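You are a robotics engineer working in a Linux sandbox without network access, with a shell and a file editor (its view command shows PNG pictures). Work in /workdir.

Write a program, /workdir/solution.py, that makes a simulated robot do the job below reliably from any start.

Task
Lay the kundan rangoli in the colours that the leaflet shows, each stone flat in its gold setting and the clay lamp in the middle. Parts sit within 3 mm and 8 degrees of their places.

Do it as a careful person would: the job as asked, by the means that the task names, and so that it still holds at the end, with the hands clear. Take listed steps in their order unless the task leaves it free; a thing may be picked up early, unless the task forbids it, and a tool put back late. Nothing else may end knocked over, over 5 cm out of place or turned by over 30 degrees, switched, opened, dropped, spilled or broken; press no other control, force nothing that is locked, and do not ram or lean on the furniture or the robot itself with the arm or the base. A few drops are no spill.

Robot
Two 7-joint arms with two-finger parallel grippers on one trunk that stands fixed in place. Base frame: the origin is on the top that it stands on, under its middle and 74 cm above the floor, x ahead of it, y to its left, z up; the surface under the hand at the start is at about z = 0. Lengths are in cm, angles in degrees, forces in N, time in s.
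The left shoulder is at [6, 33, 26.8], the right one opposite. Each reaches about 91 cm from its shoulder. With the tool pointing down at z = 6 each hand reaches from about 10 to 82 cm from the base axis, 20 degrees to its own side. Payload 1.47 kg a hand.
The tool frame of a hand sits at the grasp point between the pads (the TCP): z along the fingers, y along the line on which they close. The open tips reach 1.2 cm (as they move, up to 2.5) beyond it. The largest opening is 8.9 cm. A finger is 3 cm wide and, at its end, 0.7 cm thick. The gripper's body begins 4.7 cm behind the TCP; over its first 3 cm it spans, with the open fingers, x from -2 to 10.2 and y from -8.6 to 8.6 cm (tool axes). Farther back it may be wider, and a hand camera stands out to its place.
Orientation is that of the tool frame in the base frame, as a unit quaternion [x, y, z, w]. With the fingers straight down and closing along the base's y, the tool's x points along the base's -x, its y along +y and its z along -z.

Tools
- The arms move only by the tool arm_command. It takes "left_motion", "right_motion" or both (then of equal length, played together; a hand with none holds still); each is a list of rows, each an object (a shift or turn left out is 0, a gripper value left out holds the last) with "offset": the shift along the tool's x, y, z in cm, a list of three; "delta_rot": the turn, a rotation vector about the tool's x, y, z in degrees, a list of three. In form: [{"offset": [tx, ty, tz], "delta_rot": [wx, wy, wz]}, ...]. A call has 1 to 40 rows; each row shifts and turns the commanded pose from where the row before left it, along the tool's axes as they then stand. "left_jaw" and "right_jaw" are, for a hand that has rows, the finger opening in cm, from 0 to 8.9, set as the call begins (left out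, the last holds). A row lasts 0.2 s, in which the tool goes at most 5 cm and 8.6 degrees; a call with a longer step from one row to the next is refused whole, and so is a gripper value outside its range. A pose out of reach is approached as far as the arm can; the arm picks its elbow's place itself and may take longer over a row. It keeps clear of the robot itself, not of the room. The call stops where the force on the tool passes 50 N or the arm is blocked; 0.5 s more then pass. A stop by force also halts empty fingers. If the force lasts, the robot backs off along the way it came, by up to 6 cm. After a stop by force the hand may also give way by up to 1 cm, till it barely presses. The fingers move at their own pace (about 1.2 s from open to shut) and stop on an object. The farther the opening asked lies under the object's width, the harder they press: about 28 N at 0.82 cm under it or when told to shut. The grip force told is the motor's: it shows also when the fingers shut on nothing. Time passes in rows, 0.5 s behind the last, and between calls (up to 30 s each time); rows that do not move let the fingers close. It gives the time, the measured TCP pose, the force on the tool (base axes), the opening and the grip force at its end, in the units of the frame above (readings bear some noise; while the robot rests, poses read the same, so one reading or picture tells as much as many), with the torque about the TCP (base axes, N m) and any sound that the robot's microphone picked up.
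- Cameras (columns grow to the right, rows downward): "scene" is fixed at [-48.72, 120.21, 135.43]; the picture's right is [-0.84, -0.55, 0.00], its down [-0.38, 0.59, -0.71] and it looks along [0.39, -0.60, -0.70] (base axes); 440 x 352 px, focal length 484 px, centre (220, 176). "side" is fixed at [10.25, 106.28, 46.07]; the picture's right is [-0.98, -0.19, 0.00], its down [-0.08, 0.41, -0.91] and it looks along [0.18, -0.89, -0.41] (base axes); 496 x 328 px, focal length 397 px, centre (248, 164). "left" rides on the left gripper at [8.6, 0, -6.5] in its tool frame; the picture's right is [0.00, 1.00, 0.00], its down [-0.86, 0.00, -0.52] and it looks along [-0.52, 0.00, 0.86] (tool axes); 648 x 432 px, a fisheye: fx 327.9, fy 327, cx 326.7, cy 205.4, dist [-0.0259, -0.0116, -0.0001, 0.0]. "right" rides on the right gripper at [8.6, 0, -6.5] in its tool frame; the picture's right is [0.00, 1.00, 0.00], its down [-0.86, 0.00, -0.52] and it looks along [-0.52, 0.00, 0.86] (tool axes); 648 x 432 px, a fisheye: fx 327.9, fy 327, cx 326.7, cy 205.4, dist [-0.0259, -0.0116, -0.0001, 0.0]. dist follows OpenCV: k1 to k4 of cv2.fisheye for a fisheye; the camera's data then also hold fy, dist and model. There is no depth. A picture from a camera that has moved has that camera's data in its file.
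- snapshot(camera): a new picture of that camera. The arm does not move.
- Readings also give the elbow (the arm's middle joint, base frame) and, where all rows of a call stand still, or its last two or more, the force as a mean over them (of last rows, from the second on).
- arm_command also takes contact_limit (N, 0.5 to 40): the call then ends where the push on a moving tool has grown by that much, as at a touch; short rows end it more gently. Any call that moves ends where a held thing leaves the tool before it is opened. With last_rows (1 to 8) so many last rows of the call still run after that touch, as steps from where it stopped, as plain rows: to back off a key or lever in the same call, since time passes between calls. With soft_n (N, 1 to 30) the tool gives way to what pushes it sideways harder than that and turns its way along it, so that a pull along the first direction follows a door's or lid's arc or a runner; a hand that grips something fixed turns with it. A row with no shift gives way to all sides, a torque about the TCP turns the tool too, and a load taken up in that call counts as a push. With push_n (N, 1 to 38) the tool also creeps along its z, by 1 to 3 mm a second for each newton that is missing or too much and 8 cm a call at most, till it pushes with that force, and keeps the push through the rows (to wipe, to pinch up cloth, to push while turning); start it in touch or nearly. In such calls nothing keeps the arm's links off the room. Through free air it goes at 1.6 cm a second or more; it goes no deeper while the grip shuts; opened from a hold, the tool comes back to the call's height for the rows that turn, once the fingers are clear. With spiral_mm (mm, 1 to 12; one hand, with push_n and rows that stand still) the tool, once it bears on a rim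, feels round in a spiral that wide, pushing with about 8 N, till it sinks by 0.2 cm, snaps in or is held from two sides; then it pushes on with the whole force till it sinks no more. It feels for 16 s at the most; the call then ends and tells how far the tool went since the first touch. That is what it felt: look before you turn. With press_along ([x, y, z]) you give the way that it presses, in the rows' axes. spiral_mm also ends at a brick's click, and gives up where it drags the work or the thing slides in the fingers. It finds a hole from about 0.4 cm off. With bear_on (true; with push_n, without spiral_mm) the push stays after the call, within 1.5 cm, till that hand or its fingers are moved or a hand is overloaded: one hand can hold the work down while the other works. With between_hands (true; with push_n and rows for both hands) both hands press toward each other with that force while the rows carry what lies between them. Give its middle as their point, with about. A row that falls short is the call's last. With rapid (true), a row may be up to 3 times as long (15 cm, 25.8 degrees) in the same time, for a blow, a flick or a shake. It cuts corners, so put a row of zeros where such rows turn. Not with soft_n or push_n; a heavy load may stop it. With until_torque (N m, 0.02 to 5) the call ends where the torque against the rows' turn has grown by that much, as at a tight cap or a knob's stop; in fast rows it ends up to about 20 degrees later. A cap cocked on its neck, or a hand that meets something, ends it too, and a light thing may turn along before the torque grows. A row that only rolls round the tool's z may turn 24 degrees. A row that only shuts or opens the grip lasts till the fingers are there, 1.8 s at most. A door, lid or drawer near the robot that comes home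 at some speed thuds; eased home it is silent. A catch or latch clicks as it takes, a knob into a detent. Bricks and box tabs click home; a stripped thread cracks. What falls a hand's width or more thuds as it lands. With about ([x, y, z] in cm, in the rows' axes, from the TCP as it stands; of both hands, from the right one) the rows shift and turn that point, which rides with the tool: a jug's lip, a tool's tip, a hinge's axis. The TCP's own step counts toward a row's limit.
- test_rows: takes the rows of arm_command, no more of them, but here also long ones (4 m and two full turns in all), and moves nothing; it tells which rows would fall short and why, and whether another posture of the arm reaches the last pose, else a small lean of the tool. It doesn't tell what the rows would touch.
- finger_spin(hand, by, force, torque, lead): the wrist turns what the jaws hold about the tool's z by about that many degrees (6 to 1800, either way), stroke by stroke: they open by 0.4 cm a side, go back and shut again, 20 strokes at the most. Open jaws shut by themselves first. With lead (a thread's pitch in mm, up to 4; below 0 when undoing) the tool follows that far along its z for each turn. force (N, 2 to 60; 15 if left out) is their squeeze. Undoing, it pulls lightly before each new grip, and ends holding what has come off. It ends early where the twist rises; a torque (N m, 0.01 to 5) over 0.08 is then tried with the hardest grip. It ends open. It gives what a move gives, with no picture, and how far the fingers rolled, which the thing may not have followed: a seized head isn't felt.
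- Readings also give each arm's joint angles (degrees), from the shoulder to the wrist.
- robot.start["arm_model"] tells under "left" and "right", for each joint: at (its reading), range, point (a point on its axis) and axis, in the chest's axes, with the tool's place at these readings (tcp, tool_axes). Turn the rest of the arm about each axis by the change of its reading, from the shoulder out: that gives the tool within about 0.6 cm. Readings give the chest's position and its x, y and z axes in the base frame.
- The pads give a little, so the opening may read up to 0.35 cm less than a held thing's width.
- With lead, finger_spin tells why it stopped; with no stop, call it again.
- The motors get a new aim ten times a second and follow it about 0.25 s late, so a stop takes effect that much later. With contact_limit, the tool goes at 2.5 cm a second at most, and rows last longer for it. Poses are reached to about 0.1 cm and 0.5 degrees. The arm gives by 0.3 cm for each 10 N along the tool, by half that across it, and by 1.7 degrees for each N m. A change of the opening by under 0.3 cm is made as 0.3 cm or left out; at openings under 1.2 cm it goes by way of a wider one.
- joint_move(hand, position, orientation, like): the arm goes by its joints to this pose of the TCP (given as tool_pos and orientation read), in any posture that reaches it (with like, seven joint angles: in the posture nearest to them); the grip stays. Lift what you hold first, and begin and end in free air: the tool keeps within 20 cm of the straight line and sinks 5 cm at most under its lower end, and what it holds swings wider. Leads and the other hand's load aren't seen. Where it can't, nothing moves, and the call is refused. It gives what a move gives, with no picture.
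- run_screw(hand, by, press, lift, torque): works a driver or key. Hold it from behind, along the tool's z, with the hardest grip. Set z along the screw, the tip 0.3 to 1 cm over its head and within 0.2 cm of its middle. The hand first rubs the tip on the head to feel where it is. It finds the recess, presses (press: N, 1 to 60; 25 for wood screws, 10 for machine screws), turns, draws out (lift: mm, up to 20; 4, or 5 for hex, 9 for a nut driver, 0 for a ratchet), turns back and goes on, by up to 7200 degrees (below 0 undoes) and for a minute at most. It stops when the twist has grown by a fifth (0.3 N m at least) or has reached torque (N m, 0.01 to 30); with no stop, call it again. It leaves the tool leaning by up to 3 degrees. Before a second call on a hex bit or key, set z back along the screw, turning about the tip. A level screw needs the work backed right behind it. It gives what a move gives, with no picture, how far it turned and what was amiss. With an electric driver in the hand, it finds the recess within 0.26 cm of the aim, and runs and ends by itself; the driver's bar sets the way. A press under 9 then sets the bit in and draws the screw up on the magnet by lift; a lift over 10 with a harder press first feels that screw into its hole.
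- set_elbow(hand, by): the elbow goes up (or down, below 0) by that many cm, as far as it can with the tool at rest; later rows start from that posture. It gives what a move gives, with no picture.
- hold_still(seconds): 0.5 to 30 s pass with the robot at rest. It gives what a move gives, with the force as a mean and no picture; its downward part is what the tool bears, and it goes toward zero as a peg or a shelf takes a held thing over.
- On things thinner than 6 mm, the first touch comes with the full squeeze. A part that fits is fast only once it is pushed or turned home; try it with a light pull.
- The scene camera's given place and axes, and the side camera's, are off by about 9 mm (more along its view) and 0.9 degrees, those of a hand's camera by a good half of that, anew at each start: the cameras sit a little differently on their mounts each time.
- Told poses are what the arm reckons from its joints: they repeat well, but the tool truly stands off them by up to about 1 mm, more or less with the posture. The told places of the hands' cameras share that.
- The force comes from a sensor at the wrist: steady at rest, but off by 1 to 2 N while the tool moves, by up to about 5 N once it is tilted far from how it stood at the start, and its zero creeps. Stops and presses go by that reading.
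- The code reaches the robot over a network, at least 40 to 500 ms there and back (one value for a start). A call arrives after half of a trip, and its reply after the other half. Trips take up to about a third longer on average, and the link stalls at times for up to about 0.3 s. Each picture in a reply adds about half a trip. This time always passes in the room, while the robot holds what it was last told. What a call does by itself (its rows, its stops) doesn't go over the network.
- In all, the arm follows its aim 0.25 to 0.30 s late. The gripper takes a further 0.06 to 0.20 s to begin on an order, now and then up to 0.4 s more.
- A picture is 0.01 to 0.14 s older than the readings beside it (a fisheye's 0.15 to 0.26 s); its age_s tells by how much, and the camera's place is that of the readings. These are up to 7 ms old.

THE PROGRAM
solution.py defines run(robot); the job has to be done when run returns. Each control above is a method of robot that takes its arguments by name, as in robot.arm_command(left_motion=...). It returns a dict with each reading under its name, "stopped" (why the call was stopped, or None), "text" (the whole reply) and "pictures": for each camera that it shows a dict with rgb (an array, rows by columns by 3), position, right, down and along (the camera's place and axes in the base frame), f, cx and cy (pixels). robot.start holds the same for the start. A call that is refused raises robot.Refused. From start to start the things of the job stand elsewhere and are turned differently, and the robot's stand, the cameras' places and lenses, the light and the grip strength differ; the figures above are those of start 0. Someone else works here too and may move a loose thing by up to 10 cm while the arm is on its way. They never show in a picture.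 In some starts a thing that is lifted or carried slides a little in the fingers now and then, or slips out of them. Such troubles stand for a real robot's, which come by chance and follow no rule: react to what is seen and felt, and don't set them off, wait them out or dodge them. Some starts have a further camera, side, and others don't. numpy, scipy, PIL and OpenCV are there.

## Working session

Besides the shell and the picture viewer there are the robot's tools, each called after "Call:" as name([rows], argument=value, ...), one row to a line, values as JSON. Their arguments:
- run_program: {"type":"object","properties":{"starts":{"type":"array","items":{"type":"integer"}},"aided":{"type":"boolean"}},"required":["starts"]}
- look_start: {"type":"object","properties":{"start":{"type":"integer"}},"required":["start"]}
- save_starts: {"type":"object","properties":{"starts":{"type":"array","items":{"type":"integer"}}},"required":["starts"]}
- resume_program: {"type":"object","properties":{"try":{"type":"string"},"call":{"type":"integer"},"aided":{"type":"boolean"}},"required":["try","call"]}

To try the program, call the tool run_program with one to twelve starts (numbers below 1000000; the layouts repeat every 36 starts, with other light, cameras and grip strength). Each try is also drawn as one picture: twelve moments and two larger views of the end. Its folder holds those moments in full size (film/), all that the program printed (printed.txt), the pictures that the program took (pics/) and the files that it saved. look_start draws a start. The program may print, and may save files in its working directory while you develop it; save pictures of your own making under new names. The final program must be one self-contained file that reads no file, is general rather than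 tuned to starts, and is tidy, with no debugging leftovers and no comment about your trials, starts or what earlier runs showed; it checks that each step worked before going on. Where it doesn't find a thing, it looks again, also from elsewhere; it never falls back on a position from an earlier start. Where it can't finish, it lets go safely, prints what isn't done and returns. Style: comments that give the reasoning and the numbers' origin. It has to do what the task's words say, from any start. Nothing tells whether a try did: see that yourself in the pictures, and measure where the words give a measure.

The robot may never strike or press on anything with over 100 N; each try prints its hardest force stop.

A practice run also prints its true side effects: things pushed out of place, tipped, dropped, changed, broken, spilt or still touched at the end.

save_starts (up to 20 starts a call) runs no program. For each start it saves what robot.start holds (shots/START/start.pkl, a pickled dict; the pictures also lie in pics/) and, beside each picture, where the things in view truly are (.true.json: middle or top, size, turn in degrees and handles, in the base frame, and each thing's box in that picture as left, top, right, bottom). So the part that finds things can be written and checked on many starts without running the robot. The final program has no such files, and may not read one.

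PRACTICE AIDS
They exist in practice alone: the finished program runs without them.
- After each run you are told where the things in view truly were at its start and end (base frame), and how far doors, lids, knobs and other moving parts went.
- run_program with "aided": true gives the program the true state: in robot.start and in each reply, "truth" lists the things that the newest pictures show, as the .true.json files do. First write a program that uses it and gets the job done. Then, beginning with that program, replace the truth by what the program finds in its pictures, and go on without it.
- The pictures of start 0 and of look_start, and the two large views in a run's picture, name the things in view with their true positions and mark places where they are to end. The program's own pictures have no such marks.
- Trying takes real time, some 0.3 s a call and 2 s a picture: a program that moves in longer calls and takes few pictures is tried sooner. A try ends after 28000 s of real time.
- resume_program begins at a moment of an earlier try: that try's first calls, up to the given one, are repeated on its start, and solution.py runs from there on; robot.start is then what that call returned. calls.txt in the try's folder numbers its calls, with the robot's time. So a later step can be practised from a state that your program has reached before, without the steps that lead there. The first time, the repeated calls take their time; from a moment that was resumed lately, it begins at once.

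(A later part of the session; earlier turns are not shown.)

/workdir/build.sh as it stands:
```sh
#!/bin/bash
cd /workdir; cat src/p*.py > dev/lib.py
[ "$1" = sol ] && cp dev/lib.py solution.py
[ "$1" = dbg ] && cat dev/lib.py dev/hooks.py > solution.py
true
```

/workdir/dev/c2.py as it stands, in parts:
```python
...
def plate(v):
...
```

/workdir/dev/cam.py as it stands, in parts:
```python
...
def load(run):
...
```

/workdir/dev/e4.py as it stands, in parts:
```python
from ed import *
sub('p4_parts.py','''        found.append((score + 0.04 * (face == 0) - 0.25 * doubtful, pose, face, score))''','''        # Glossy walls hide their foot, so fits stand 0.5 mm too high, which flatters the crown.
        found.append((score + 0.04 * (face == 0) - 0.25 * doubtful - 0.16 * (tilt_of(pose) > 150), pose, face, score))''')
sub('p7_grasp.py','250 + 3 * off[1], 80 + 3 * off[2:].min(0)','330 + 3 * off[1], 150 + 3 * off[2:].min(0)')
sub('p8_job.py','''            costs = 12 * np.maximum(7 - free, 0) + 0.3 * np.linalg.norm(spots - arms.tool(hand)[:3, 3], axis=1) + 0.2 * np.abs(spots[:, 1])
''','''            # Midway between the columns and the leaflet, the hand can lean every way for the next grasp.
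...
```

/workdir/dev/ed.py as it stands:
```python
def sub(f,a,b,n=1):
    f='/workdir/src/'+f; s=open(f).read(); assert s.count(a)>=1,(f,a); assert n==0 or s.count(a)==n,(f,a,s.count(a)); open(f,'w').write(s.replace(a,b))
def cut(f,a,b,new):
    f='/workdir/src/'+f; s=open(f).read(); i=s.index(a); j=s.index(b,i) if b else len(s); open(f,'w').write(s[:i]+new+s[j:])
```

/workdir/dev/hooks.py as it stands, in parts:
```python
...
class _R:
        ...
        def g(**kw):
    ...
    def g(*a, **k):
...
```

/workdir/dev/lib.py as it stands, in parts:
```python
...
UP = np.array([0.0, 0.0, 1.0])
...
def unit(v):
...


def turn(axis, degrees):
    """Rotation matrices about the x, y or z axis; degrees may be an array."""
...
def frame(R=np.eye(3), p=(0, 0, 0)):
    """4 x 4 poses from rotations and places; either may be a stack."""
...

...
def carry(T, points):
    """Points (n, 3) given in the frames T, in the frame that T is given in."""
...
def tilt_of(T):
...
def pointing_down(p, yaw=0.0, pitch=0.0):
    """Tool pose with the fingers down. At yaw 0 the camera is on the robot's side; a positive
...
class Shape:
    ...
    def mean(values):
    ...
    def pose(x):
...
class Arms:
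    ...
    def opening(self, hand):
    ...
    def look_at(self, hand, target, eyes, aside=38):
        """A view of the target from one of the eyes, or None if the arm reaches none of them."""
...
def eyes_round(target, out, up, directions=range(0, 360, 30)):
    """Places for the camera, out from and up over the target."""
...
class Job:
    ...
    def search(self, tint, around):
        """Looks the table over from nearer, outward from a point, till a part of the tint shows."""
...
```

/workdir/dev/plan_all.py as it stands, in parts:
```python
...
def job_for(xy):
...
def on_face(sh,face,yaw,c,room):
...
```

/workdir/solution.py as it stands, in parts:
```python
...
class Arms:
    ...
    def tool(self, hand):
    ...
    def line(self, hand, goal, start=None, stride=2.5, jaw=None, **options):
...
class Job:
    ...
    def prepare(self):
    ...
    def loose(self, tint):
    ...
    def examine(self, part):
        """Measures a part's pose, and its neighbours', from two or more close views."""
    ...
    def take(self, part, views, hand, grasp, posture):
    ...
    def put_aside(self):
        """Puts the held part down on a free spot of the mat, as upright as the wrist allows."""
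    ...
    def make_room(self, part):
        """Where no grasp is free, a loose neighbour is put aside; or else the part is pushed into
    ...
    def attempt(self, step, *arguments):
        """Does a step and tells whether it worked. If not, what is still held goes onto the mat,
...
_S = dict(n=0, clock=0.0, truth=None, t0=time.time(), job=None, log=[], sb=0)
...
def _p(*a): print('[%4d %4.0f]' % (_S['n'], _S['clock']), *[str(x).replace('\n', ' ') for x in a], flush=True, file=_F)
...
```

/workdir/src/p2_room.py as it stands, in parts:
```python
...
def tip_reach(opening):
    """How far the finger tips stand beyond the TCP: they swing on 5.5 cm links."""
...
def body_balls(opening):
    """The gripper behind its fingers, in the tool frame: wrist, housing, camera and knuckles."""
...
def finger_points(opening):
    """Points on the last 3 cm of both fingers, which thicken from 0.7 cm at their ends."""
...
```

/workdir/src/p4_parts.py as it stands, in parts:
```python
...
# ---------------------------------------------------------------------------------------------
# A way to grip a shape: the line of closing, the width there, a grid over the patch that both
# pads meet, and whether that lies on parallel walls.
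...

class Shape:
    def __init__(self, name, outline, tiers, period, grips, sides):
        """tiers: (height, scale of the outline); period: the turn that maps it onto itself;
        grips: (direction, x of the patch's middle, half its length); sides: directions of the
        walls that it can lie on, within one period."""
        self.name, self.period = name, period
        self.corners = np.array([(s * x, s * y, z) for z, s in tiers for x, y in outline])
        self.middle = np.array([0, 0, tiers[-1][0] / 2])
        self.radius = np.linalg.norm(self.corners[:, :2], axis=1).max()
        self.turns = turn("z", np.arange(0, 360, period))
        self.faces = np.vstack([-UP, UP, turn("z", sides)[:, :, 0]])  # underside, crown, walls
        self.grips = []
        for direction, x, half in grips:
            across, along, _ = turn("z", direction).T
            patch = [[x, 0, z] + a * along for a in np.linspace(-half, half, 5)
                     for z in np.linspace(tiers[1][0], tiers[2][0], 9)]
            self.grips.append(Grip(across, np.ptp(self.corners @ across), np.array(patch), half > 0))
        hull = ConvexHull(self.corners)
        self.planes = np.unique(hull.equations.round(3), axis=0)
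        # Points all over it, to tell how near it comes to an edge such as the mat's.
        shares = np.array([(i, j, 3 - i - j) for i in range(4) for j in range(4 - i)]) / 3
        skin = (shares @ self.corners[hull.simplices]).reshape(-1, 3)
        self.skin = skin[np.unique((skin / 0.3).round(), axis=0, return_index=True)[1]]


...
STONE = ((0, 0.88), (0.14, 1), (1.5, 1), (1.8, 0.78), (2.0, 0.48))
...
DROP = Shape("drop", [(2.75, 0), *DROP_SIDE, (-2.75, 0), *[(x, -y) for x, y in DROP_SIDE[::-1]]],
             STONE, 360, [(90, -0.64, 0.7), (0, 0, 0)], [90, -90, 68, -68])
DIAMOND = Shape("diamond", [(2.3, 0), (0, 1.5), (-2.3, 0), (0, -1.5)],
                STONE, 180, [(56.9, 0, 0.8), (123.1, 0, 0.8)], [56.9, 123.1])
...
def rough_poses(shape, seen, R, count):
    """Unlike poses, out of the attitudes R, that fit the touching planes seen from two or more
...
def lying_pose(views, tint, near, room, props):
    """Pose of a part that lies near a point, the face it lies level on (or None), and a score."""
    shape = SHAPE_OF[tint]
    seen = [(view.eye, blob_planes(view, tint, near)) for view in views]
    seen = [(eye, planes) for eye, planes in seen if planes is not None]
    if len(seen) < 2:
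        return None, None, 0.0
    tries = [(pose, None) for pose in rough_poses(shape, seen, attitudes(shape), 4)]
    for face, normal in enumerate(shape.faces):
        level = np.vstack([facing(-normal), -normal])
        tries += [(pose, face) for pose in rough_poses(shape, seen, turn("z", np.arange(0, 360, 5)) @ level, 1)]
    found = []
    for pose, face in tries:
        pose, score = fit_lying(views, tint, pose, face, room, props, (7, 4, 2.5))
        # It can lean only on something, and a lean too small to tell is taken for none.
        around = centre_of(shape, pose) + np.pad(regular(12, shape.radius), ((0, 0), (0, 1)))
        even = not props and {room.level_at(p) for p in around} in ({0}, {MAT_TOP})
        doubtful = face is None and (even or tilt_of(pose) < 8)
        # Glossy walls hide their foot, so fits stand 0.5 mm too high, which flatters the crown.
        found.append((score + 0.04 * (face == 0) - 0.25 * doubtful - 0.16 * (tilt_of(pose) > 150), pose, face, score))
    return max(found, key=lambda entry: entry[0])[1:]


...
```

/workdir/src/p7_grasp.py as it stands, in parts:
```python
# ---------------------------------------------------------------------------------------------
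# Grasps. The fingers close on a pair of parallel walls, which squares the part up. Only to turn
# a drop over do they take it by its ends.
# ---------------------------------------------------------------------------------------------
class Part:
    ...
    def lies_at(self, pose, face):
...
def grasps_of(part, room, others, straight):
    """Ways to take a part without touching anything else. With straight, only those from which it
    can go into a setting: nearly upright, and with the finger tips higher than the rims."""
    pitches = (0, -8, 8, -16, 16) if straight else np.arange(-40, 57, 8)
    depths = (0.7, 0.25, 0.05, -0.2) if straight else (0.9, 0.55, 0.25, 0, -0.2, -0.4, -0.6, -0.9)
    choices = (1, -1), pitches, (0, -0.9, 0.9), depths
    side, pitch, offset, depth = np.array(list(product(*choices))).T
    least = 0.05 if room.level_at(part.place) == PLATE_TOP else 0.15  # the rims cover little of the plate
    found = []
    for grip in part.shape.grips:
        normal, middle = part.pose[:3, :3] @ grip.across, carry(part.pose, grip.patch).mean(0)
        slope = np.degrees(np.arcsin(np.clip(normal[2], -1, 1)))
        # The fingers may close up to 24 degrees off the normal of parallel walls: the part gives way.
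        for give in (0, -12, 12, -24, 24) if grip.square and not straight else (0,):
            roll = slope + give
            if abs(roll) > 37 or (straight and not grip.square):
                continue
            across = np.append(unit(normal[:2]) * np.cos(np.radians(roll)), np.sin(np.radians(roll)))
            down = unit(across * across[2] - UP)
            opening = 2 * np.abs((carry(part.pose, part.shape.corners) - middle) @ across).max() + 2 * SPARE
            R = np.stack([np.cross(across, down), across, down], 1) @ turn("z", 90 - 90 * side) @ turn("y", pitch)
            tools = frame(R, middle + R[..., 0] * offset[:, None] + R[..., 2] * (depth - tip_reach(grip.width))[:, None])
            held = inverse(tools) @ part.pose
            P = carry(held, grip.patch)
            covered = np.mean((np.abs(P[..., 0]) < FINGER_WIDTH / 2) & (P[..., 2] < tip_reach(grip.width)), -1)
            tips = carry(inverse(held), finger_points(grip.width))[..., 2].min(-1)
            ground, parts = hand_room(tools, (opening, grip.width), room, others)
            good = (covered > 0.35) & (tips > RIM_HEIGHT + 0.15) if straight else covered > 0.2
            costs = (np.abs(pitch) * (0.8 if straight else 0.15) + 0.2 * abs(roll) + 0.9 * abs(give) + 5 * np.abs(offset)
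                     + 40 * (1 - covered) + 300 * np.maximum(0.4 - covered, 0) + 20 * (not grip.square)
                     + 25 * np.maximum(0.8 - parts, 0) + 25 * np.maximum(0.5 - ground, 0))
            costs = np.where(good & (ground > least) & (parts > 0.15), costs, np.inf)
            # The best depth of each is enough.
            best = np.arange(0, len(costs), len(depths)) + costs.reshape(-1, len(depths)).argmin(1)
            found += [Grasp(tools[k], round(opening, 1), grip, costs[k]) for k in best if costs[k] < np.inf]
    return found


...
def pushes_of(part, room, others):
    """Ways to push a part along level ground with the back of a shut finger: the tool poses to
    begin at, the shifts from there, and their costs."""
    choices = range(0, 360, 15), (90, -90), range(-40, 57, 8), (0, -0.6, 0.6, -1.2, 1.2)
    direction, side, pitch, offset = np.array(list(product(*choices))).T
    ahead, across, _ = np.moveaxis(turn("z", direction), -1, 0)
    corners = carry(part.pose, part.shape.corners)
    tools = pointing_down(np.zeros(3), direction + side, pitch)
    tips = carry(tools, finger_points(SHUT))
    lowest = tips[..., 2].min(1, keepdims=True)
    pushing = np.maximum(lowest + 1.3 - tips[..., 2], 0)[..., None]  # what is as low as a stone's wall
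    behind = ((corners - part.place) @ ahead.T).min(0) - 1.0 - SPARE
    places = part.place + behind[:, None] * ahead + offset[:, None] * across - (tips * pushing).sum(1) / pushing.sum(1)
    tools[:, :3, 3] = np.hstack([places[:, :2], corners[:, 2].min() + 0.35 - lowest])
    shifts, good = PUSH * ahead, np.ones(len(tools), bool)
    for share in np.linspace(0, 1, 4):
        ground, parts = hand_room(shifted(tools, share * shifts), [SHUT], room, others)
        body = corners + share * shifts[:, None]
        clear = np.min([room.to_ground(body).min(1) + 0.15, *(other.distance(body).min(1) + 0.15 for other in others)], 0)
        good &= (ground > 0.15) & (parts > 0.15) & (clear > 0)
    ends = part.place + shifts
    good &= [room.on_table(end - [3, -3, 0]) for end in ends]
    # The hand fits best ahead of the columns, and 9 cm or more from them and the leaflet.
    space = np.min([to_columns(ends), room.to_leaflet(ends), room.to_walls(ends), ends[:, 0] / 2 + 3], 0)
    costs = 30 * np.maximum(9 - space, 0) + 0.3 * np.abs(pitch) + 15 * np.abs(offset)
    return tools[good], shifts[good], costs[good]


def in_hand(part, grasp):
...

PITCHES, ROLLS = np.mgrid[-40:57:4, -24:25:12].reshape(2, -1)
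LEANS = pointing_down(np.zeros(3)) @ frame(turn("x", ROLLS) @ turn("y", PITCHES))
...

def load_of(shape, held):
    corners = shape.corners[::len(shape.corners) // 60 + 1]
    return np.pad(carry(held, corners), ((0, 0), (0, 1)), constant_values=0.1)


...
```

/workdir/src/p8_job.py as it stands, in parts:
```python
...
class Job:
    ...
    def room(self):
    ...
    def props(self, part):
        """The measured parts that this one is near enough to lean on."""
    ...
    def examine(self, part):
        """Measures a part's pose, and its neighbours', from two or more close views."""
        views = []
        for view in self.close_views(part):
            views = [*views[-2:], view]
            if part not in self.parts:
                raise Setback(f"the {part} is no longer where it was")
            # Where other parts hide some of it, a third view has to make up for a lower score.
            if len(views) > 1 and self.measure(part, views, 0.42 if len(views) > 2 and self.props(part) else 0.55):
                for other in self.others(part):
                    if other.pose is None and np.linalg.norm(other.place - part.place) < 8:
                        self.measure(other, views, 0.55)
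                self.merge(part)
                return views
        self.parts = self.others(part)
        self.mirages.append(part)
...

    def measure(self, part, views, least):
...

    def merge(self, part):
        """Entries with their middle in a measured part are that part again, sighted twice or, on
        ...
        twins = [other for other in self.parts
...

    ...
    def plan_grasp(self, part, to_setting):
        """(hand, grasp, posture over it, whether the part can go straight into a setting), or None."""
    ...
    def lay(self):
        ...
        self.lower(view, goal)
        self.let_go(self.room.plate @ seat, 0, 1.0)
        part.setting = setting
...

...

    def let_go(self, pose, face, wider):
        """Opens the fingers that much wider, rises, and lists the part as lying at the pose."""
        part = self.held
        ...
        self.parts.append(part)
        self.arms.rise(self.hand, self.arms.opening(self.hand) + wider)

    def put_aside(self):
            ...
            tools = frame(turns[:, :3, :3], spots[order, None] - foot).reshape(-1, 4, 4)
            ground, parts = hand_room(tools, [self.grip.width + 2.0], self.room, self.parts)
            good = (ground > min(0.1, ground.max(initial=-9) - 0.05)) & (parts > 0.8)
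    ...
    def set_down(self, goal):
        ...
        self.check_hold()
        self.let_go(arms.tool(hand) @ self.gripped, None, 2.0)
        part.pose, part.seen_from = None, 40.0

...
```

```bash
cd /workdir/dev && python - <<'EOF'
from ed import *
sub('p7_grasp.py',"""    choices = (1, -1), pitches, (0, -0.9, 0.9), depths
""","""    offsets = (0, -0.9, 0.9) if straight else (0, -0.9, 0.9, -1.5, 1.5)
    choices = (1, -1), pitches, offsets, depths
""")
EOF
../build.sh; time python t_ring.py; python - <<'EOF'
import pickle,numpy as np
L=pickle.load(open('/workdir/tmp/layouts.pkl','rb'))
r=sorted((round(float(np.linalg.norm(np.abs(t['centre'][:2])-np.array([6,33]))),1),t['name'][:4],s,t['centre'][:2]) for s in L for t in L[s]) if isinstance(L,dict) else None
print(r[:16])
EOF
```

```text
8.0 ['pink 0/9', 'orange 1/6', 'red 0/0']
8.4 ['pink 4/9', 'orange 1/7', 'red 4/6']
8.8 ['pink 7/9', 'orange 3/9', 'red 2/9']
9.3 ['pink 9/9', 'orange 7/9', 'red 6/9']
10 ['pink 9/9', 'orange 9/9', 'red 8/9']
left [[-0.14 -0.99  0.08  7.24]
 [-0.84  0.16  0.52 23.31]
 [-0.53  0.   -0.85  3.1 ]
 [ 0.    0.    0.    1.  ]] False
[(9.0, 'octa', 24, [6.9, -42.0]), (9.9, 'diam', 28, [15.8, -31.9]), (9.9, 'octa', 6, [14.5, -27.9]), (10.4, 'diam', 21, [16.4, 32.3]), (10.6, 'drop', 29, [15.0, 38.6]), (10.6, 'octa', 23, [9.8, -42.9]), (10.6, 'octa', 28, [8.5, -22.7]), (10.8, 'drop', 27, [16.3, -29.8]), (11.0, 'diam', 23, [16.8, -31.1]), (11.1, 'diam', 7, [16.4, -29.2]), (11.1, 'octa', 16, [13.3, -41.4]), (11.2, 'diam', 28, [9.2, 43.7]), (11.3, 'diam', 16, [16.9, -29.9]), (11.3, 'drop', 30, [16.7, 29.5]), (11.4, 'diam', 2, [7.8, -21.7]), (11.4, 'octa', 30, [10.9, -22.7])]
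real	2m50.398s
user	2m42.963s
sys	0m5.332s
```

```bash
cd /workdir/dev && python - <<'EOF'
from ed import *
sub('p7_grasp.py',"""    offsets = (0, -0.9, 0.9) if straight else (0, -0.9, 0.9, -1.5, 1.5)
    choices = (1, -1), pitches, offsets, depths
""","""    choices = (1, -1), pitches, (0, -0.9, 0.9), depths
""")
sub('p7_grasp.py',"(0, -0.6, 0.6, -1.2, 1.2)","(0, -0.5, 0.5)")
EOF
../build.sh
cd /workdir; grep -n "drop" runs/023_start53/log.txt | head -5; awk -F'[][ ]+' '$2>=215 && $2<=330' runs/023_start53/log.txt | grep -v "plate \|touch\|seated" | cut -c1-210 | sed 's/  */ /g' | head -70
```

```text
47:[  65  132] == handle red drop [ 19.7  -34.45   1.9 ] setbacks 0 seen 6 True
63:[  84  174]   seated 84 red drop 270 off [-0.03 -0.06 -0.  ] turn 1.2 score 0.82 TRUE d=[-0.    0.05  0.06] yaw -90.0 tilt 0
64:[  84  174] == handle green drop [30.75 16.66  1.9 ] setbacks 0 seen 3 True
74:[  94  194]   !! SETBACK the green drop is not in the fingers (fit 0.76)
75:[  96  195]   new part green drop [26.38  5.96  2.86] 27
[ 216 428] arm_command right at [29.46 -0.07 10.12] w 4.28 F [0.3, 0.2, -0.1] 
[ 217 428] search green
[ 219 430] new part green drop [26.57 6.55 2.86] 30
[ 219 430] == handle green drop [26.57 6.55 2.86] setbacks 0 seen 1 True
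[ 224 441] lying green [222, 224] [26.52 6.1 3.42] tilt 13.1 yaw 148.2 face None score 0.76 props 0 cpu 0.6 TRUE d=[-0.08 -0. 0.32] yaw 148.0 tilt 165
[ 224 441] grasp left ASIDE tool [27.02 5.63 5.27] tilt 5 open 4.4 cost 22 q [ 60. -10. -5. 150. -8. 42. 30.] cpu 1.0
[ 226 445] refit 226 [26.51 6.09 3.41] tilt 13.0 yaw 148.2 score 0.81 TRUE d=[-0.09 -0.01 0.31] yaw 148.0 tilt 165
[ 227 449] arm_command left at [26.93 5.68 5.24] w 4.32 F [0.2, -0.5, -0.3] 
[ 228 449] refit 228 [26.53 6.07 3.45] tilt 13.6 yaw 147.9 score 0.72 TRUE d=[-0.07 -0.03 0.35] yaw 148.0 tilt 165
[ 229 454] arm_command left at [26.77 5.22 10.68] w 3.31 F [-0.4, -0.3, -0.6] 
[ 229 454] put aside
[ 231 456] set down [37.71 33.28 2.24] tilt 8.4 yaw 150.0 tool [38.28 32.95 4. ] tilt 4
[ 232 463] arm_command left at [38.33 32.97 4.18] w 3.31 F [-0.2, -0.7, -0.3] STOP:in row 25 (left hand): the force on the tool changed by as muc 
[ 233 467] arm_command left at [38.39 32.86 9.79] w 5.33 F [0.1, -0.1, -0.6] 
[ 233 467] == handle green drop [37.76 33.3 2.43] setbacks 0 seen 4 True
[ 237 472] lying green [235, 237] [37.95 33.26 1.9 ] tilt 179.9 yaw 150.5 face 1 score 0.85 props 0 cpu 0.6 TRUE d=[-0.05 0.06 0. ] yaw 150.0 tilt 180
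[ 237 472] grasp left ASIDE tool [37.38 32.25 3.93] tilt 32 open 6.6 cost 216 q [ 22. -19. -1. 164. -51. 43. -58.] cpu 0.9
[ 240 477] refit 240 [37.93 33.23 1.92] tilt 179.8 yaw 150.4 score 0.72 TRUE d=[-0.07 0.03 0.02] yaw 150.0 tilt 180
[ 241 481] arm_command left at [37.34 32.22 3.98] w 6.59 F [-0.2, -0.6, -0.3] 
[ 242 481] refit 242 [37.96 33.27 1.92] tilt 179.9 yaw 150.4 score 0.60 TRUE d=[-0.04 0.07 0.02] yaw 150.0 tilt 180
[ 243 486] arm_command left at [36.2 30.16 10.41] w 5.47 F [-0.3, -0.6, -1.0] 
[ 243 486] put aside
[ 245 492] set down [38.37 33.21 2.57] tilt 92.0 yaw 30.0 tool [39.37 31.48 3.87] tilt 56
[ 246 500] arm_command left at [39.42 31.49 3.92] w 5.47 F [-0.8, -0.9, 0.0] STOP:in row 30 (left hand): the force on the tool changed by as muc 
[ 247 504] arm_command left at [41.46 27.75 9.59] w 7.45 F [-1.0, -0.8, 0.1] 
[ 247 504] == handle green drop [38.42 33.22 2.62] setbacks 0 seen 7 True
[ 252 511] lying green [250, 252] [38.53 32.99 2.59] tilt 89.8 yaw 31.0 face 3 score 0.73 props 0 cpu 0.6 TRUE d=[ 0.13 -0.21 -0.01] yaw 31.0 tilt 90
[ 252 511] grasp left ASIDE tool [39.16 31.95 4.2 ] tilt 16 open 6.6 cost 63 q [-25. -6. 34. 145. -11. 51. -42.] cpu 0.2
[ 254 514] refit 254 [38.55 32.96 2.63] tilt 89.7 yaw 31.1 score 0.87 TRUE d=[ 0.15 -0.24 0.03] yaw 31.0 tilt 90
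[ 255 518] arm_command left at [39.18 31.92 4.12] w 6.55 F [-0.6, -0.3, 0.0] 
[ 256 518] refit 256 [38.56 32.94 2.64] tilt 89.7 yaw 31.3 score 0.87 TRUE d=[ 0.16 -0.26 0.04] yaw 31.0 tilt 90
[ 257 522] arm_command left at [39.75 31.01 10.7 ] w 5.47 F [-0.8, -0.7, -0.5] 
[ 257 522] put aside
[ 260 527] set down [38.38 33.13 2.29] tilt 17.6 yaw -0.0 tool [38.38 34.2 3.89] tilt 56
[ 261 534] arm_command left at [38.4 34.22 4.06] w 5.47 F [-0.3, -0.1, 0.1] STOP:in row 28 (left hand): the force on the tool changed by as muc 
[ 262 538] arm_command left at [38.37 38.22 9.56] w 7.49 F [-0.4, -0.5, -0.5] 
[ 262 538] == handle green drop [38.4 33.16 2.46] setbacks 0 seen 10 True
[ 267 544] lying green [265, 267] [38.41 33.45 1.94] tilt 179.8 yaw -0.2 face 1 score 0.84 props 0 cpu 0.5 TRUE d=[0.01 0.05 0.04] yaw 0.0 tilt 180
[ 267 544] grasp left ASIDE tool [38.42 32.43 3.76] tilt 32 open 6.6 cost 217 q [ 31. -5. -9. 148. -37. 57. -42.] cpu 0.8
[ 269 548] refit 269 [38.41 33.41 1.96] tilt 179.7 yaw 0.1 score 0.75 TRUE d=[0.01 0.01 0.06] yaw 0.0 tilt 180
[ 270 553] arm_command left at [38.54 32.37 3.76] w 6.59 F [-1.0, -0.3, -0.3] 
[ 271 553] refit 271 [38.42 33.45 1.94] tilt 179.7 yaw -0.0 score 0.65 TRUE d=[0.02 0.05 0.04] yaw 0.0 tilt 180
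[ 272 557] arm_command left at [38.48 30.13 10.29] w 5.47 F [-0.7, -0.9, -0.6] 
[ 272 557] put aside
[ 273 561] joint_move left at [39.56 29.32 12.19] w 4.61 F [-1.0, -1.0, -0.4] STOP:(left hand): the held thing left the tool; the commanded pose 
[ 274 564] !! SETBACK the green drop is not in the fingers (fit 0.65)
[ 278 567] new part green drop [40.76 36.23 1.9 ] 24
[ 278 567] == handle green drop [40.76 36.23 1.9 ] setbacks 0 seen 1 True
[ 282 572] lying green [280, 282] [41.02 36.62 1.89] tilt 179.7 yaw 50.4 face None score 0.81 props 0 cpu 0.6 TRUE d=[ 0.02 0.02 -0.01] yaw 50.0 tilt 180
[ 282 572] grasp left ASIDE tool [40.24 37.28 3.7 ] tilt 32 open 6.6 cost 218 q [-13. -19. -7. 165. 58. 30. 70.] cpu 0.8
[ 284 576] refit 284 [41.03 36.63 1.91] tilt 177.9 yaw 49.8 score 0.86 TRUE d=[0.03 0.03 0.01] yaw 50.0 tilt 180
[ 285 581] arm_command left at [40.24 37.33 3.71] w 6.59 F [-0.4, -0.4, -0.8] 
[ 286 581] refit 286 [41.09 36.6 1.91] tilt 179.2 yaw 50.0 score 0.60 TRUE d=[ 0.09 -0. 0.01] yaw 50.0 tilt 180
[ 287 586] arm_command left at [38.27 38.92 10.15] w 5.47 F [-0.6, -0.8, -1.0] 
[ 287 586] put aside
[ 289 593] joint_move left at [37.7 40.45 10.17] w 4.36 F [-0.4, -0.5, -0.6] STOP:(left hand): the held thing left the tool; the commanded pose 
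[ 289 593] !! SETBACK the green drop is not in the fingers (fit 0.60)
[ 291 594] new part green drop [33.11 48.18 1. ] 27
[ 293 597] == handle green drop [33.11 48.18 1. ] setbacks 0 seen 2 True
[ 297 604] lying green [295, 297] [33.33 47.61 1.52] tilt 90.1 yaw -110.6 face 4 score 0.71 props 0 cpu 0.6 TRUE d=[-0.07 0.01 -0.08] yaw -110.0 tilt 90
[ 297 604] grasp left ASIDE tool [32.87 46.9 3.54] tilt 22 open 6.6 cost 124 q [ -6. -36. -11. 173. -43. 37. -2.] cpu 0.1
[ 299 608] refit 299 [33.33 47.63 1.53] tilt 90.0 yaw -110.1 score 0.73 TRUE d=[-0.07 0.03 -0.07] yaw -110.0 tilt 90
[ 300 613] arm_command left at [32.85 46.88 3.55] w 6.55 F [-0.9, -1.0, -0.4] 
[ 301 613] refit 301 [33.33 47.63 1.55] tilt 90.0 yaw -110.2 score 0.75 TRUE d=[-0.07 0.03 -0.05] yaw -110.0 tilt 90
[ 302 617] arm_command left at [31.82 44.01 10.95] w 4.32 F [-0.6, -0.5, -0.6] STOP:in row 15 (left hand): the held thing left the tool; the comma 
[ 302 617] !! SETBACK the green drop is not in the fingers (fit 0.75)
[ 303 619] joint_move left at [33.97 43.48 18.56] w 4.61 F [-0.4, -0.4, -0.7] ['heard: thud, thud'] 
[ 306 621] search green
```

```bash
cd /workdir && python - <<'EOF'
import glob,re
for f in sorted(glob.glob('runs/0[12]*/log.txt')):
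    L=open(f).read().splitlines(); last=None; 
    for i,l in enumerate(L):
        if ' lying ' in l and 'tilt' in l:
            m=re.search(r'lying (\w+) (\[.*?\]) .*? tilt ([\d.]+) yaw (\S+) face (\S+) score (\S+)',l)
            if m and (last is None or True): cur=m.groups()
        if 'grasp ' in l and 'ASIDE' in l: g=cur; op=re.search(r'open (\S+)',l).group(1)
        if 'set down' in l and 'g' in dir():
            t=float(re.search(r'tilt ([\d.]+)',l).group(1)); p=re.search(r'\[\s*([-\d.]+)\s+([-\d.]+)',l[12:]).groups()
            res=None
            for k in L[i+1:]:
                m=re.search(r'lying (\w+) \[.*?\] \[\s*([-\d.]+)\s+([-\d.]+).*? tilt ([\d.]+)',k)
                if m and abs(float(m.group(2))-float(p[0]))+abs(float(m.group(3))-float(p[1]))<4: res=float(m.group(4)); break
            if float(g[2])>55: print(f[5:-8],g[0],g[1],'was',g[2],'face',g[4],g[5],'open',op,'-> set',t,'-> got',res)
EOF
```

```text
011_start29 green [215, 217] was 180.0 face 1 0.85 open 4.4 -> set 179.8 -> got 179.9
011_start29 green [228, 230] was 179.9 face 1 0.91 open 4.4 -> set 179.8 -> got 179.9
011_start29 green [241, 243] was 179.9 face 1 0.89 open 4.4 -> set 179.7 -> got 179.9
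011_start29 green [254, 256] was 179.9 face 1 0.90 open 4.4 -> set 179.7 -> got 179.9
011_start29 green [267, 269] was 179.9 face 1 0.89 open 4.4 -> set 179.9 -> got 179.9
011_start29 green [280, 282] was 179.9 face 1 0.90 open 4.4 -> set 179.7 -> got 179.9
011_start29 green [293, 295] was 179.9 face 1 0.89 open 4.4 -> set 179.6 -> got 179.9
011_start29 green [306, 308] was 179.9 face 1 0.90 open 4.4 -> set 179.7 -> got 179.9
011_start29 green [332, 334] was 180.0 face 1 0.85 open 4.4 -> set 179.6 -> got 179.9
011_start29 green [345, 347] was 179.9 face 1 0.88 open 4.4 -> set 179.7 -> got 180.0
011_start29 green [358, 360] was 180.0 face 1 0.88 open 4.4 -> set 179.5 -> got 180.0
011_start29 green [377, 379, 381] was 180.0 face 1 0.59 open 4.4 -> set 180.0 -> got 179.9
011_start29 green [522, 524] was 179.9 face 1 0.83 open 4.4 -> set 180.0 -> got 180.0
011_start29 green [541, 543, 545] was 180.0 face 1 0.57 open 4.4 -> set 179.9 -> got 180.0
011_start29 green [562, 564] was 179.9 face 1 0.56 open 4.4 -> set 179.7 -> got 180.0
011_start29 green [575, 577] was 180.0 face 1 0.83 open 4.4 -> set 179.7 -> got 180.0
011_start29 green [606, 608] was 180.0 face 1 0.78 open 4.4 -> set 179.9 -> got None
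011_start29 pink [786, 788] was 179.9 face 1 0.73 open 3.6 -> set 179.8 -> got 180.0
011_start29 pink [799, 801] was 180.0 face 1 0.77 open 3.6 -> set 108.0 -> got 90.0
011_start29 pink [812, 814] was 90.0 face 2 0.84 open 3.6 -> set 26.0 -> got 0.0
011_start29 pink [812, 814] was 90.0 face 2 0.84 open 3.6 -> set 0.1 -> got None
016_start0 pink [812, 814] was 90.0 face 2 0.84 open 3.6 -> set 0.0 -> got 0.0
016_start0 orange [193, 195] was 155.2 face None 0.54 open 4.4 -> set 0.1 -> got 0.0
016_start24 orange [334, 336] was 158.7 face None 0.76 open 3.6 -> set 95.3 -> got 90.1
016_start24 orange [348, 350] was 90.1 face 3 0.76 open 4.4 -> set 17.9 -> got 0.0
016_start7 yellow [484, 486] was 90.0 face 2 0.82 open 3.6 -> set 26.1 -> got 0.0
018_start27 pink [436, 438] was 90.0 face 2 0.82 open 3.6 -> set 26.0 -> got 0.0
018_start27 pink [436, 438] was 90.0 face 2 0.82 open 3.6 -> set 0.1 -> got 0.0
018_start29 pink [354, 356] was 90.1 face 2 0.84 open 3.6 -> set 18.2 -> got 0.0
018_start3 yellow [375, 377] was 90.0 face 2 0.88 open 3.6 -> set 89.9 -> got 90.0
018_start3 yellow [389, 391] was 90.0 face 2 0.78 open 3.6 -> set 90.0 -> got 90.0
018_start3 yellow [402, 404] was 90.0 face 2 0.87 open 3.6 -> set 89.9 -> got 90.0
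018_start3 yellow [415, 417] was 90.0 face 2 0.79 open 3.6 -> set 34.1 -> got 0.0
018_start4 green [121, 123] was 160.3 face None 0.72 open 6.6 -> set 91.7 -> got 90.1
018_start4 green [155, 157] was 90.1 face 3 0.81 open 6.6 -> set 10.2 -> got 0.1
018_start4 orange [292, 295] was 90.0 face 2 0.74 open 5.0 -> set 90.0 -> got 90.0
018_start4 orange [307, 309] was 90.0 face 2 0.81 open 4.4 -> set 22.1 -> got 0.1
018_start4 blue [360, 362] was 179.9 face 1 0.79 open 3.6 -> set 100.0 -> got 90.0
018_start4 blue [373, 375] was 90.0 face 2 0.66 open 4.4 -> set 22.1 -> got 0.0
018_start4 blue [373, 375] was 90.0 face 2 0.66 open 4.4 -> set 0.1 -> got 0.0
019_start11 orange [269, 271] was 95.0 face None 0.72 open 4.4 -> set 30.3 -> got 0.1
019_start11 pink [407, 409] was 90.0 face 2 0.79 open 3.6 -> set 18.1 -> got 0.0
019_start11 pink [439, 441] was 90.0 face 2 0.69 open 3.6 -> set 29.9 -> got 180.0
019_start11 pink [454, 456] was 180.0 face 1 0.79 open 3.6 -> set 95.9 -> got 90.1
019_start11 pink [468, 470] was 90.1 face 2 0.81 open 3.6 -> set 18.1 -> got 0.0
019_start12 pink [512, 514] was 90.0 face 2 0.80 open 3.6 -> set 18.2 -> got 0.0
019_start23 orange [289, 291] was 85.8 face None 0.71 open 3.6 -> set 89.9 -> got 90.1
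019_start23 orange [302, 304] was 90.1 face 3 0.80 open 5.0 -> set 18.0 -> got 179.9
019_start23 orange [316, 318] was 179.9 face 1 0.78 open 3.6 -> set 99.6 -> got 90.0
019_start23 orange [329, 331] was 90.0 face 2 0.79 open 3.6 -> set 25.8 -> got 0.1
020_start11 orange [265, 267] was 95.9 face None 0.67 open 4.4 -> set 27.5 -> got 0.0
020_start11 pink [404, 406] was 90.0 face 2 0.78 open 3.6 -> set 18.1 -> got 0.0
020_start11 pink [436, 438] was 90.0 face 2 0.79 open 3.8 -> set 18.0 -> got 0.0
020_start13 orange [279, 281] was 89.9 face 2 0.62 open 4.4 -> set 21.9 -> got 0.1
020_start16 orange [245, 247] was 90.4 face None 0.78 open 3.6 -> set 94.3 -> got 90.0
020_start16 orange [258, 260] was 90.0 face 2 0.85 open 3.6 -> set 29.9 -> got 0.1
020_start21 pink [350, 352] was 90.1 face 2 0.86 open 3.8 -> set 18.0 -> got 0.0
020_start34 red [181, 183] was 180.0 face 1 0.87 open 6.6 -> set 92.2 -> got 90.1
020_start34 red [196, 198] was 90.1 face 3 0.78 open 6.6 -> set 26.2 -> got 0.1
020_start34 pink [507, 509] was 90.0 face 2 0.88 open 3.8 -> set 34.2 -> got 0.0
020_start34 pink [557, 559] was 90.0 face 2 0.76 open 3.6 -> set 17.8 -> got 0.0
020_start6 red [96, 98] was 179.8 face 1 0.84 open 6.6 -> set 91.9 -> got 90.2
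020_start6 red [112, 114] was 90.2 face 3 0.84 open 6.6 -> set 10.1 -> got 0.1
020_start8 green [219, 221] was 89.3 face None 0.72 open 6.6 -> set 24.8 -> got 0.1
020_start8 yellow [458, 460] was 90.0 face 2 0.78 open 3.6 -> set 18.3 -> got 0.0
020_start8 yellow [458, 460] was 90.0 face 2 0.78 open 3.6 -> set 0.1 -> got 0.0
023_start53 green [235, 237] was 179.9 face 1 0.85 open 6.6 -> set 92.0 -> got 89.8
023_start53 green [250, 252] was 89.8 face 3 0.73 open 6.6 -> set 17.6 -> got 179.8
023_start53 green [295, 297] was 90.1 face 4 0.71 open 6.6 -> set 0.5 -> got 0.0
```

```bash
cd /workdir/dev && cp -r ../src ../tmp/src_ctx7 && python - <<'EOF'
from ed import *
cut('p4_parts.py',"# A way to grip a shape:","class Shape:",'''# A way to grip a shape by two parallel faces: the line of closing, the width there, and a grid
# over the patch that both pads meet.
Grip = namedtuple("Grip", "across width patch")


''')
sub('p4_parts.py',"""        grips: (direction, x of the patch's middle, half its length); sides: directions of the
        walls that it can lie on, within one period.\"\"\"""","""        grips: pairs of walls (direction, x of their middle, half their length); sides: directions
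        of the walls that it can lie on, within one period.\"\"\"""")
sub('p4_parts.py',"np.array(patch), half > 0))","np.array(patch)))")
sub('p4_parts.py',"""             STONE, 360, [(90, -0.64, 0.7), (0, 0, 0)], [90, -90, 68, -68])
""","""             STONE, 360, [(90, -0.64, 0.7)], [90, -90, 68, -68])
# A drop has only one pair of parallel walls. Lying on one, it is taken by underside and crown.
DROP.grips.append(Grip(UP, STONE[-1][0], np.mgrid[-1.1:0.7:5j, -0.7:0.7:9j, 1:2].reshape(3, -1).T))
""")
sub('p4_parts.py',"""        tries += [(pose, face) for pose in rough_poses(shape, seen, turn("z", np.arange(0, 360, 5)) @ level, 1)]
""","""        count = 1 + (face > 1)  # on a wall, the crown may face either way
        tries += [(pose, face) for pose in rough_poses(shape, seen, turn("z", np.arange(0, 360, 5)) @ level, count)]
""")
sub('p7_grasp.py',"""# Grasps. The fingers close on a pair of parallel walls, which squares the part up. Only to turn
# a drop over do they take it by its ends.
""","""# Grasps. The fingers close on a pair of parallel faces, which squares the part up. Pinched by
# its corners, a glossy stone would shoot out.
""")
sub('p7_grasp.py',"""        # The fingers may close up to 24 degrees off the normal of parallel walls: the part gives way.
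        for give in (0, -12, 12, -24, 24) if grip.square and not straight else (0,):
            roll = slope + give
            if abs(roll) > 37 or (straight and not grip.square):
""","""        # The fingers may close up to 24 degrees off the faces' normal: the part gives way.
        for give in (0,) if straight else (0, -12, 12, -24, 24):
            roll = slope + give
            if abs(roll) > 37:
""")
sub('p7_grasp.py',""" + 300 * np.maximum(0.4 - covered, 0) + 20 * (not grip.square)
""",""" + 300 * np.maximum(0.4 - covered, 0)
""")
cut('p7_grasp.py',"PITCHES, ROLLS =","def load_of",'''PITCHES, ROLLS = np.mgrid[-40:57:4, -42:43:6].reshape(2, -1)
LEANS = pointing_down(np.zeros(3)) @ frame(turn("x", ROLLS) @ turn("y", PITCHES))
RELEASE = 1.2  # by how much the fingers open to let go


def righting(shape, grip, held):
    """How to lean the tool to put a held part down so that it ends more upright, and a cost.

    By where its weight lies, a stone let go within 58 degrees of upright falls onto its underside,
    and one within 20 degrees of edgewise rolls onto a wall. A stone on its crown cannot be turned
    upright at once, so it is laid on a wall first."""
    downs = -(LEANS @ held)[:, 2, :3]
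    faces = np.swapaxes(shape.turns @ shape.faces.T, 1, 2)
    off = np.degrees(np.arccos(np.clip((faces @ downs.T).max(0), -1, 1)))
    slant = np.abs(off[0] - 88)
    costs = np.minimum.reduce([off[0] + np.maximum(off[0] - 20, 0) + 10 * np.maximum(off[0] - 46, 0),
                               220 + 2 * slant + 8 * np.maximum(slant - 14, 0) + off[2:].min(0), 450 + 3 * off[1]])
    # The part has to touch down before the hand does, with room left for the fingers to open.
    body = body_balls(grip.width + RELEASE)
    lowest = np.minimum(carry(LEANS, finger_points(grip.width + RELEASE))[..., 2].min(-1),
                        (carry(LEANS, body[:, :3])[..., 2] - body[:, 3]).min(-1) - 0.5)
    lead = lowest - carry(LEANS @ held, shape.corners)[..., 2].min(-1)
    costs += 0.25 * np.abs(PITCHES) + 0.6 * np.abs(ROLLS) + 200 * np.maximum(0.25 - lead, 0)
    return LEANS[costs.argmin(), :3, :3], costs.min()


''')
sub('p8_job.py',"self.let_go(self.room.plate @ seat, 0, 1.0)","self.let_go(self.room.plate @ seat, 0)")
sub('p8_job.py','''    def let_go(self, pose, face, wider):
        """Opens the fingers that much wider, rises, and lists the part as lying at the pose."""''','''    def let_go(self, pose, face):
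        """Opens the fingers a little, rises, and lists the part as lying at the pose."""''')
sub('p8_job.py',"self.arms.opening(self.hand) + wider)","self.arms.opening(self.hand) + RELEASE)")
sub('p8_job.py',"[self.grip.width + 2.0]","[self.grip.width + RELEASE]")
sub('p8_job.py',"@ self.gripped, None, 2.0)","@ self.gripped, None)")
sub('p8_job.py',"""self.props(part) else 0.55):
                for other in""","""self.props(part) else 0.55):
                self.tell_crown(part, views)
                for other in""")
sub('p8_job.py',"""    def merge(self, part):""",'''    def tell_crown(self, part, views):
        """Which face of a stone on its side is the crown shows only in a view along its faces."""
        def edgewise(eyes):
            return np.abs(unit(eyes - part.place) @ part.pose[:3, 2]) < np.sin(np.radians(12))
        if abs(tilt_of(part.pose) - 90) < 35 and not any(edgewise(view.eye) for view in views):
            eyes = np.vstack([eyes_round(part.place, 4, 18), eyes_round(part.place, 10.5, 15.5, range(0, 360, 10))])
            view = self.arms.look_at(self.hand, part.place, eyes[edgewise(eyes)])
            if view:
                views.append(view)
                self.measure(part, views, 0.42)

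    def merge(self, part):''')
EOF
../build.sh; grep -n "grip.width + 0.7" ../src/*.py; cat > t_right.py <<'EOF'
from plan_all import *
j=job_for(np.array((34.5,-3))); rng=np.random.default_rng(1)
for tint,faces in (('red',(1,2,3,4,5)),('orange',(1,2,3)),('pink',(1,2))):
  for face in faces:
    for k in range(2):
        c=np.array([37,rng.choice([-28,25]),1.0]); p=Part(tint,c,0); p.lies_at(on_face(p.shape,face,rng.uniform(0,360),c,j.room),face); j.parts=[p]
        t0=time.time(); r=j.plan_grasp(p,True); g=r[1]; held=in_hand(p,g); lean,cost=righting(p.shape,g.grip,held)
        T=frame(lean)@held; down=-T[2,:3]; k=np.argmin(np.abs(LEANS[:,:3,:3]-lean).sum((1,2)))
        P=carry(held,g.grip.patch); cov=np.mean((np.abs(P[:,0])<1.5)&(P[:,2]<tip_reach(g.grip.width)))
        lead=carry(frame(lean),finger_points(g.grip.width+RELEASE))[:,2].min()-carry(T,p.shape.corners)[:,2].min()
        print(tint,face,'grasp tilt %.0f open %.1f cov %.2f'%(180-tilt_of(g.tool),g.opening,cov),'release pitch',PITCHES[k],'roll',ROLLS[k],'stone tilt %.0f'%tilt_of(T),'down',down,'lead %.2f cost %.0f cpu %.1f'%(lead,cost,time.time()-t0))
EOF
python t_right.py
```

```text
../src/p8_job.py:384:        ground, parts = hand_room(tools, [grip.width + 0.7], self.room, others)
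red 1 grasp tilt 56 open 4.4 cov 0.87 release pitch -36 roll -18 stone tilt 88 down [ 0.95 -0.31 -0.03] lead 0.39 cost 290 cpu 0.5
red 1 grasp tilt 40 open 4.4 cov 0.51 release pitch 52 roll -12 stone tilt 88 down [-0.98 -0.21 -0.03] lead 0.39 cost 318 cpu 0.7
red 2 grasp tilt 40 open 3.1 cov 0.82 release pitch 0 roll -42 stone tilt 48 down [-0.48  0.57 -0.67] lead 0.28 cost 121 cpu 0.6
red 2 grasp tilt 40 open 3.1 cov 0.82 release pitch 0 roll 42 stone tilt 48 down [-0.48  0.57 -0.67] lead 0.28 cost 121 cpu 0.6
red 3 grasp tilt 16 open 3.1 cov 0.71 release pitch -40 roll -42 stone tilt 48 down [ 0.62 -0.42 -0.67] lead 0.28 cost 131 cpu 0.7
red 3 grasp tilt 48 open 3.1 cov 0.80 release pitch 0 roll -42 stone tilt 48 down [ 0.55 -0.5  -0.67] lead 0.29 cost 121 cpu 0.8
red 4 grasp tilt 24 open 3.1 cov 0.82 release pitch -4 roll 42 stone tilt 48 down [ 0.57  0.48 -0.67] lead 0.26 cost 122 cpu 0.6
red 4 grasp tilt 8 open 3.1 cov 0.76 release pitch -36 roll 42 stone tilt 48 down [ 0.68  0.3  -0.67] lead 0.26 cost 130 cpu 0.7
red 5 grasp tilt 24 open 3.1 cov 0.82 release pitch -4 roll -42 stone tilt 48 down [ 0.57 -0.48 -0.67] lead 0.26 cost 122 cpu 0.6
red 5 grasp tilt 24 open 3.1 cov 0.82 release pitch 4 roll 42 stone tilt 48 down [ 0.57 -0.48 -0.67] lead 0.26 cost 122 cpu 0.6
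orange 1 grasp tilt 40 open 3.6 cov 0.51 release pitch 52 roll 6 stone tilt 88 down [-0.78  0.63 -0.03] lead 0.41 cost 255 cpu 1.0
orange 1 grasp tilt 40 open 3.6 cov 0.51 release pitch 52 roll 6 stone tilt 88 down [ 0.78 -0.63 -0.03] lead 0.41 cost 255 cpu 0.9
orange 2 grasp tilt 40 open 5.0 cov 0.51 release pitch 36 roll 0 stone tilt 14 down [ 0.2   0.13 -0.97] lead 0.38 cost 23 cpu 0.6
orange 2 grasp tilt 25 open 3.6 cov 0.40 release pitch 56 roll 0 stone tilt 26 down [ 0.37  0.24 -0.9 ] lead 0.39 cost 46 cpu 0.5
orange 3 grasp tilt 56 open 5.0 cov 0.69 release pitch -12 roll 0 stone tilt 22 down [-0.31  0.2  -0.93] lead 0.43 cost 27 cpu 0.4
orange 3 grasp tilt 40 open 5.0 cov 0.51 release pitch -36 roll 0 stone tilt 14 down [-0.2   0.13 -0.97] lead 0.38 cost 23 cpu 0.4
pink 1 grasp tilt 40 open 3.6 cov 0.49 release pitch 48 roll 0 stone tilt 92 down [ 0.92 -0.38  0.03] lead 0.20 cost 251 cpu 2.0
pink 1 grasp tilt 40 open 3.6 cov 0.49 release pitch 48 roll 0 stone tilt 92 down [-0.38 -0.92  0.03] lead 0.20 cost 251 cpu 2.2
pink 2 grasp tilt 24 open 3.6 cov 0.44 release pitch 56 roll 0 stone tilt 10 down [ 0.16  0.07 -0.98] lead 0.54 cost 24 cpu 0.9
pink 2 grasp tilt 16 open 3.6 cov 0.62 release pitch 56 roll 0 stone tilt 18 down [ 0.29  0.12 -0.95] lead 0.52 cost 32 cpu 0.7
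```

```bash
cd /workdir && cat > dev/probe_flip.py <<'EOF'

import copy as _copy
_righting = righting
def righting(shape, grip, held):
    if _S.get('flip'):
        shape = _copy.copy(shape); shape.faces = shape.faces[[1, 0, *range(2, len(shape.faces))]]
    return _righting(shape, grip, held)

def _work(s):
    s.arms.line("left", pointing_down([28, s.arms.tool("left")[1, 3], 34], 0, 15))
    s.prepare(); here = np.array([37, s.room.plate[1, 3] + 26, 2]); story = []
    for tint, cycles in (('red', 3), ('green', 3), ('orange', 1), ('pink', 1)):
        at = here
        for target in (1, 0) * cycles:
            _S['flip'] = target == 1; story.append('| %s->%d:' % (tint[0], target))
            for k in range(6):
                if _S['n'] > 700: break
                p = min(s.loose(tint), key=lambda p: np.linalg.norm(p.place - at)); done = []
                def step():
                    _p('== flip', p, p.place, 'to', target)
                    views = s.examine(p); story.append('%.0f/%s' % (tilt_of(p.pose), p.face))
                    if abs(tilt_of(p.pose) - 180 * target) < 30: return done.append(1)
                    plan = s.plan_grasp(p, False)
                    if not plan: return s.make_room(p)
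                    s.take(p, views, *plan[:3]); s.put_aside()
                if not s.attempt(step): story.append('!')
                at = p.place
                if done: break
    print(' '.join(story)); s.settings = []
Job.work = _work
EOF
./build.sh dbg && cat dev/probe_flip.py >> solution.py; grep -n "clay" runs/023_start37/log.txt | head -30 | cut -c1-170
```

```text
24:[  47   95]   search clay
25:[  55  108]   new part clay lamp [ 61.37 -20.14   1.15] 42
26:[  55  108] == handle clay lamp [ 61.37 -20.14   1.15] setbacks 0 seen 1 True
27:[  59  116]   lying clay [57, 59] [ 61.17 -20.07   1.33] tilt 0.1 yaw 51.7 face 0 score 0.45 props 0 cpu 0.4 
28:[  59  116]   !! SETBACK what was taken for a clay lamp does not fit one (fit 0.39)
29:[  59  116]   search clay
30:[  61  119]   new part clay lamp [ 61.47 -19.65   1.15] 34
31:[  61  119] == handle clay lamp [ 61.47 -19.65   1.15] setbacks 0 seen 1 True
32:[  65  127]   lying clay [63, 65] [ 60.88 -20.15   2.25] tilt 149.0 yaw -135.5 face None score 0.69 props 0 cpu 0.3 
34:[  67  137]   !! SETBACK the clay lamp is not where it was measured (fit 0.31)
35:[  67  137] == handle clay lamp [ 60.88 -20.15   2.25] setbacks 1 seen 4 True
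36:[  72  146]   lying clay [69, 72] [ 61.19 -20.08   1.23] tilt 0.1 yaw -60.3 face 0 score 0.50 props 0 cpu 0.3 
37:[  72  146]   !! SETBACK what was taken for a clay lamp does not fit one (fit 0.26)
38:[  72  146]   search clay
40:[  76  152]   new part clay lamp [ 61.28 -20.43   1.15] 39
41:[  76  152] == handle clay lamp [ 61.28 -20.43   1.15] setbacks 0 seen 1 True
42:[  80  161]   lying clay [78, 80] [ 61.16 -20.11   1.35] tilt 0.1 yaw 4.7 face 0 score 0.37 props 0 cpu 0.3 
43:[  80  161]   !! SETBACK what was taken for a clay lamp does not fit one (fit 0.17)
44:[  80  161]   search clay
45:[  82  164]   new part clay lamp [ 61.46 -19.67   1.15] 34
46:[  82  164] == handle clay lamp [ 61.46 -19.67   1.15] setbacks 0 seen 1 True
47:[  87  174]   lying clay [84, 87] [ 60.86 -20.17   2.26] tilt 148.1 yaw -140.5 face None score 0.66 props 0 cpu 0.3 
49:[  90  186]   !! SETBACK the clay lamp is not where it was measured (fit 0.39)
50:[  90  186] == handle clay lamp [ 60.86 -20.17   2.26] setbacks 1 seen 3 True
51:[  95  196]   lying clay [92, 95] [ 61.16 -20.1    1.33] tilt 0.1 yaw 17.0 face 0 score 0.44 props 0 cpu 0.3 
52:[  95  196]   !! SETBACK what was taken for a clay lamp does not fit one (fit 0.26)
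450:[ 477 1069]   search clay
451:[ 486 1084]   new part clay lamp [ 61.55 -20.01   1.15] 34
452:[ 486 1084] == handle clay lamp [ 61.55 -20.01   1.15] setbacks 0 seen 1 True
453:[ 491 1094]   lying clay [488, 491] [ 61.1  -20.1    1.34] tilt 0.1 yaw -55.3 face 0 score 0.39 props 0 cpu 0.3 
```

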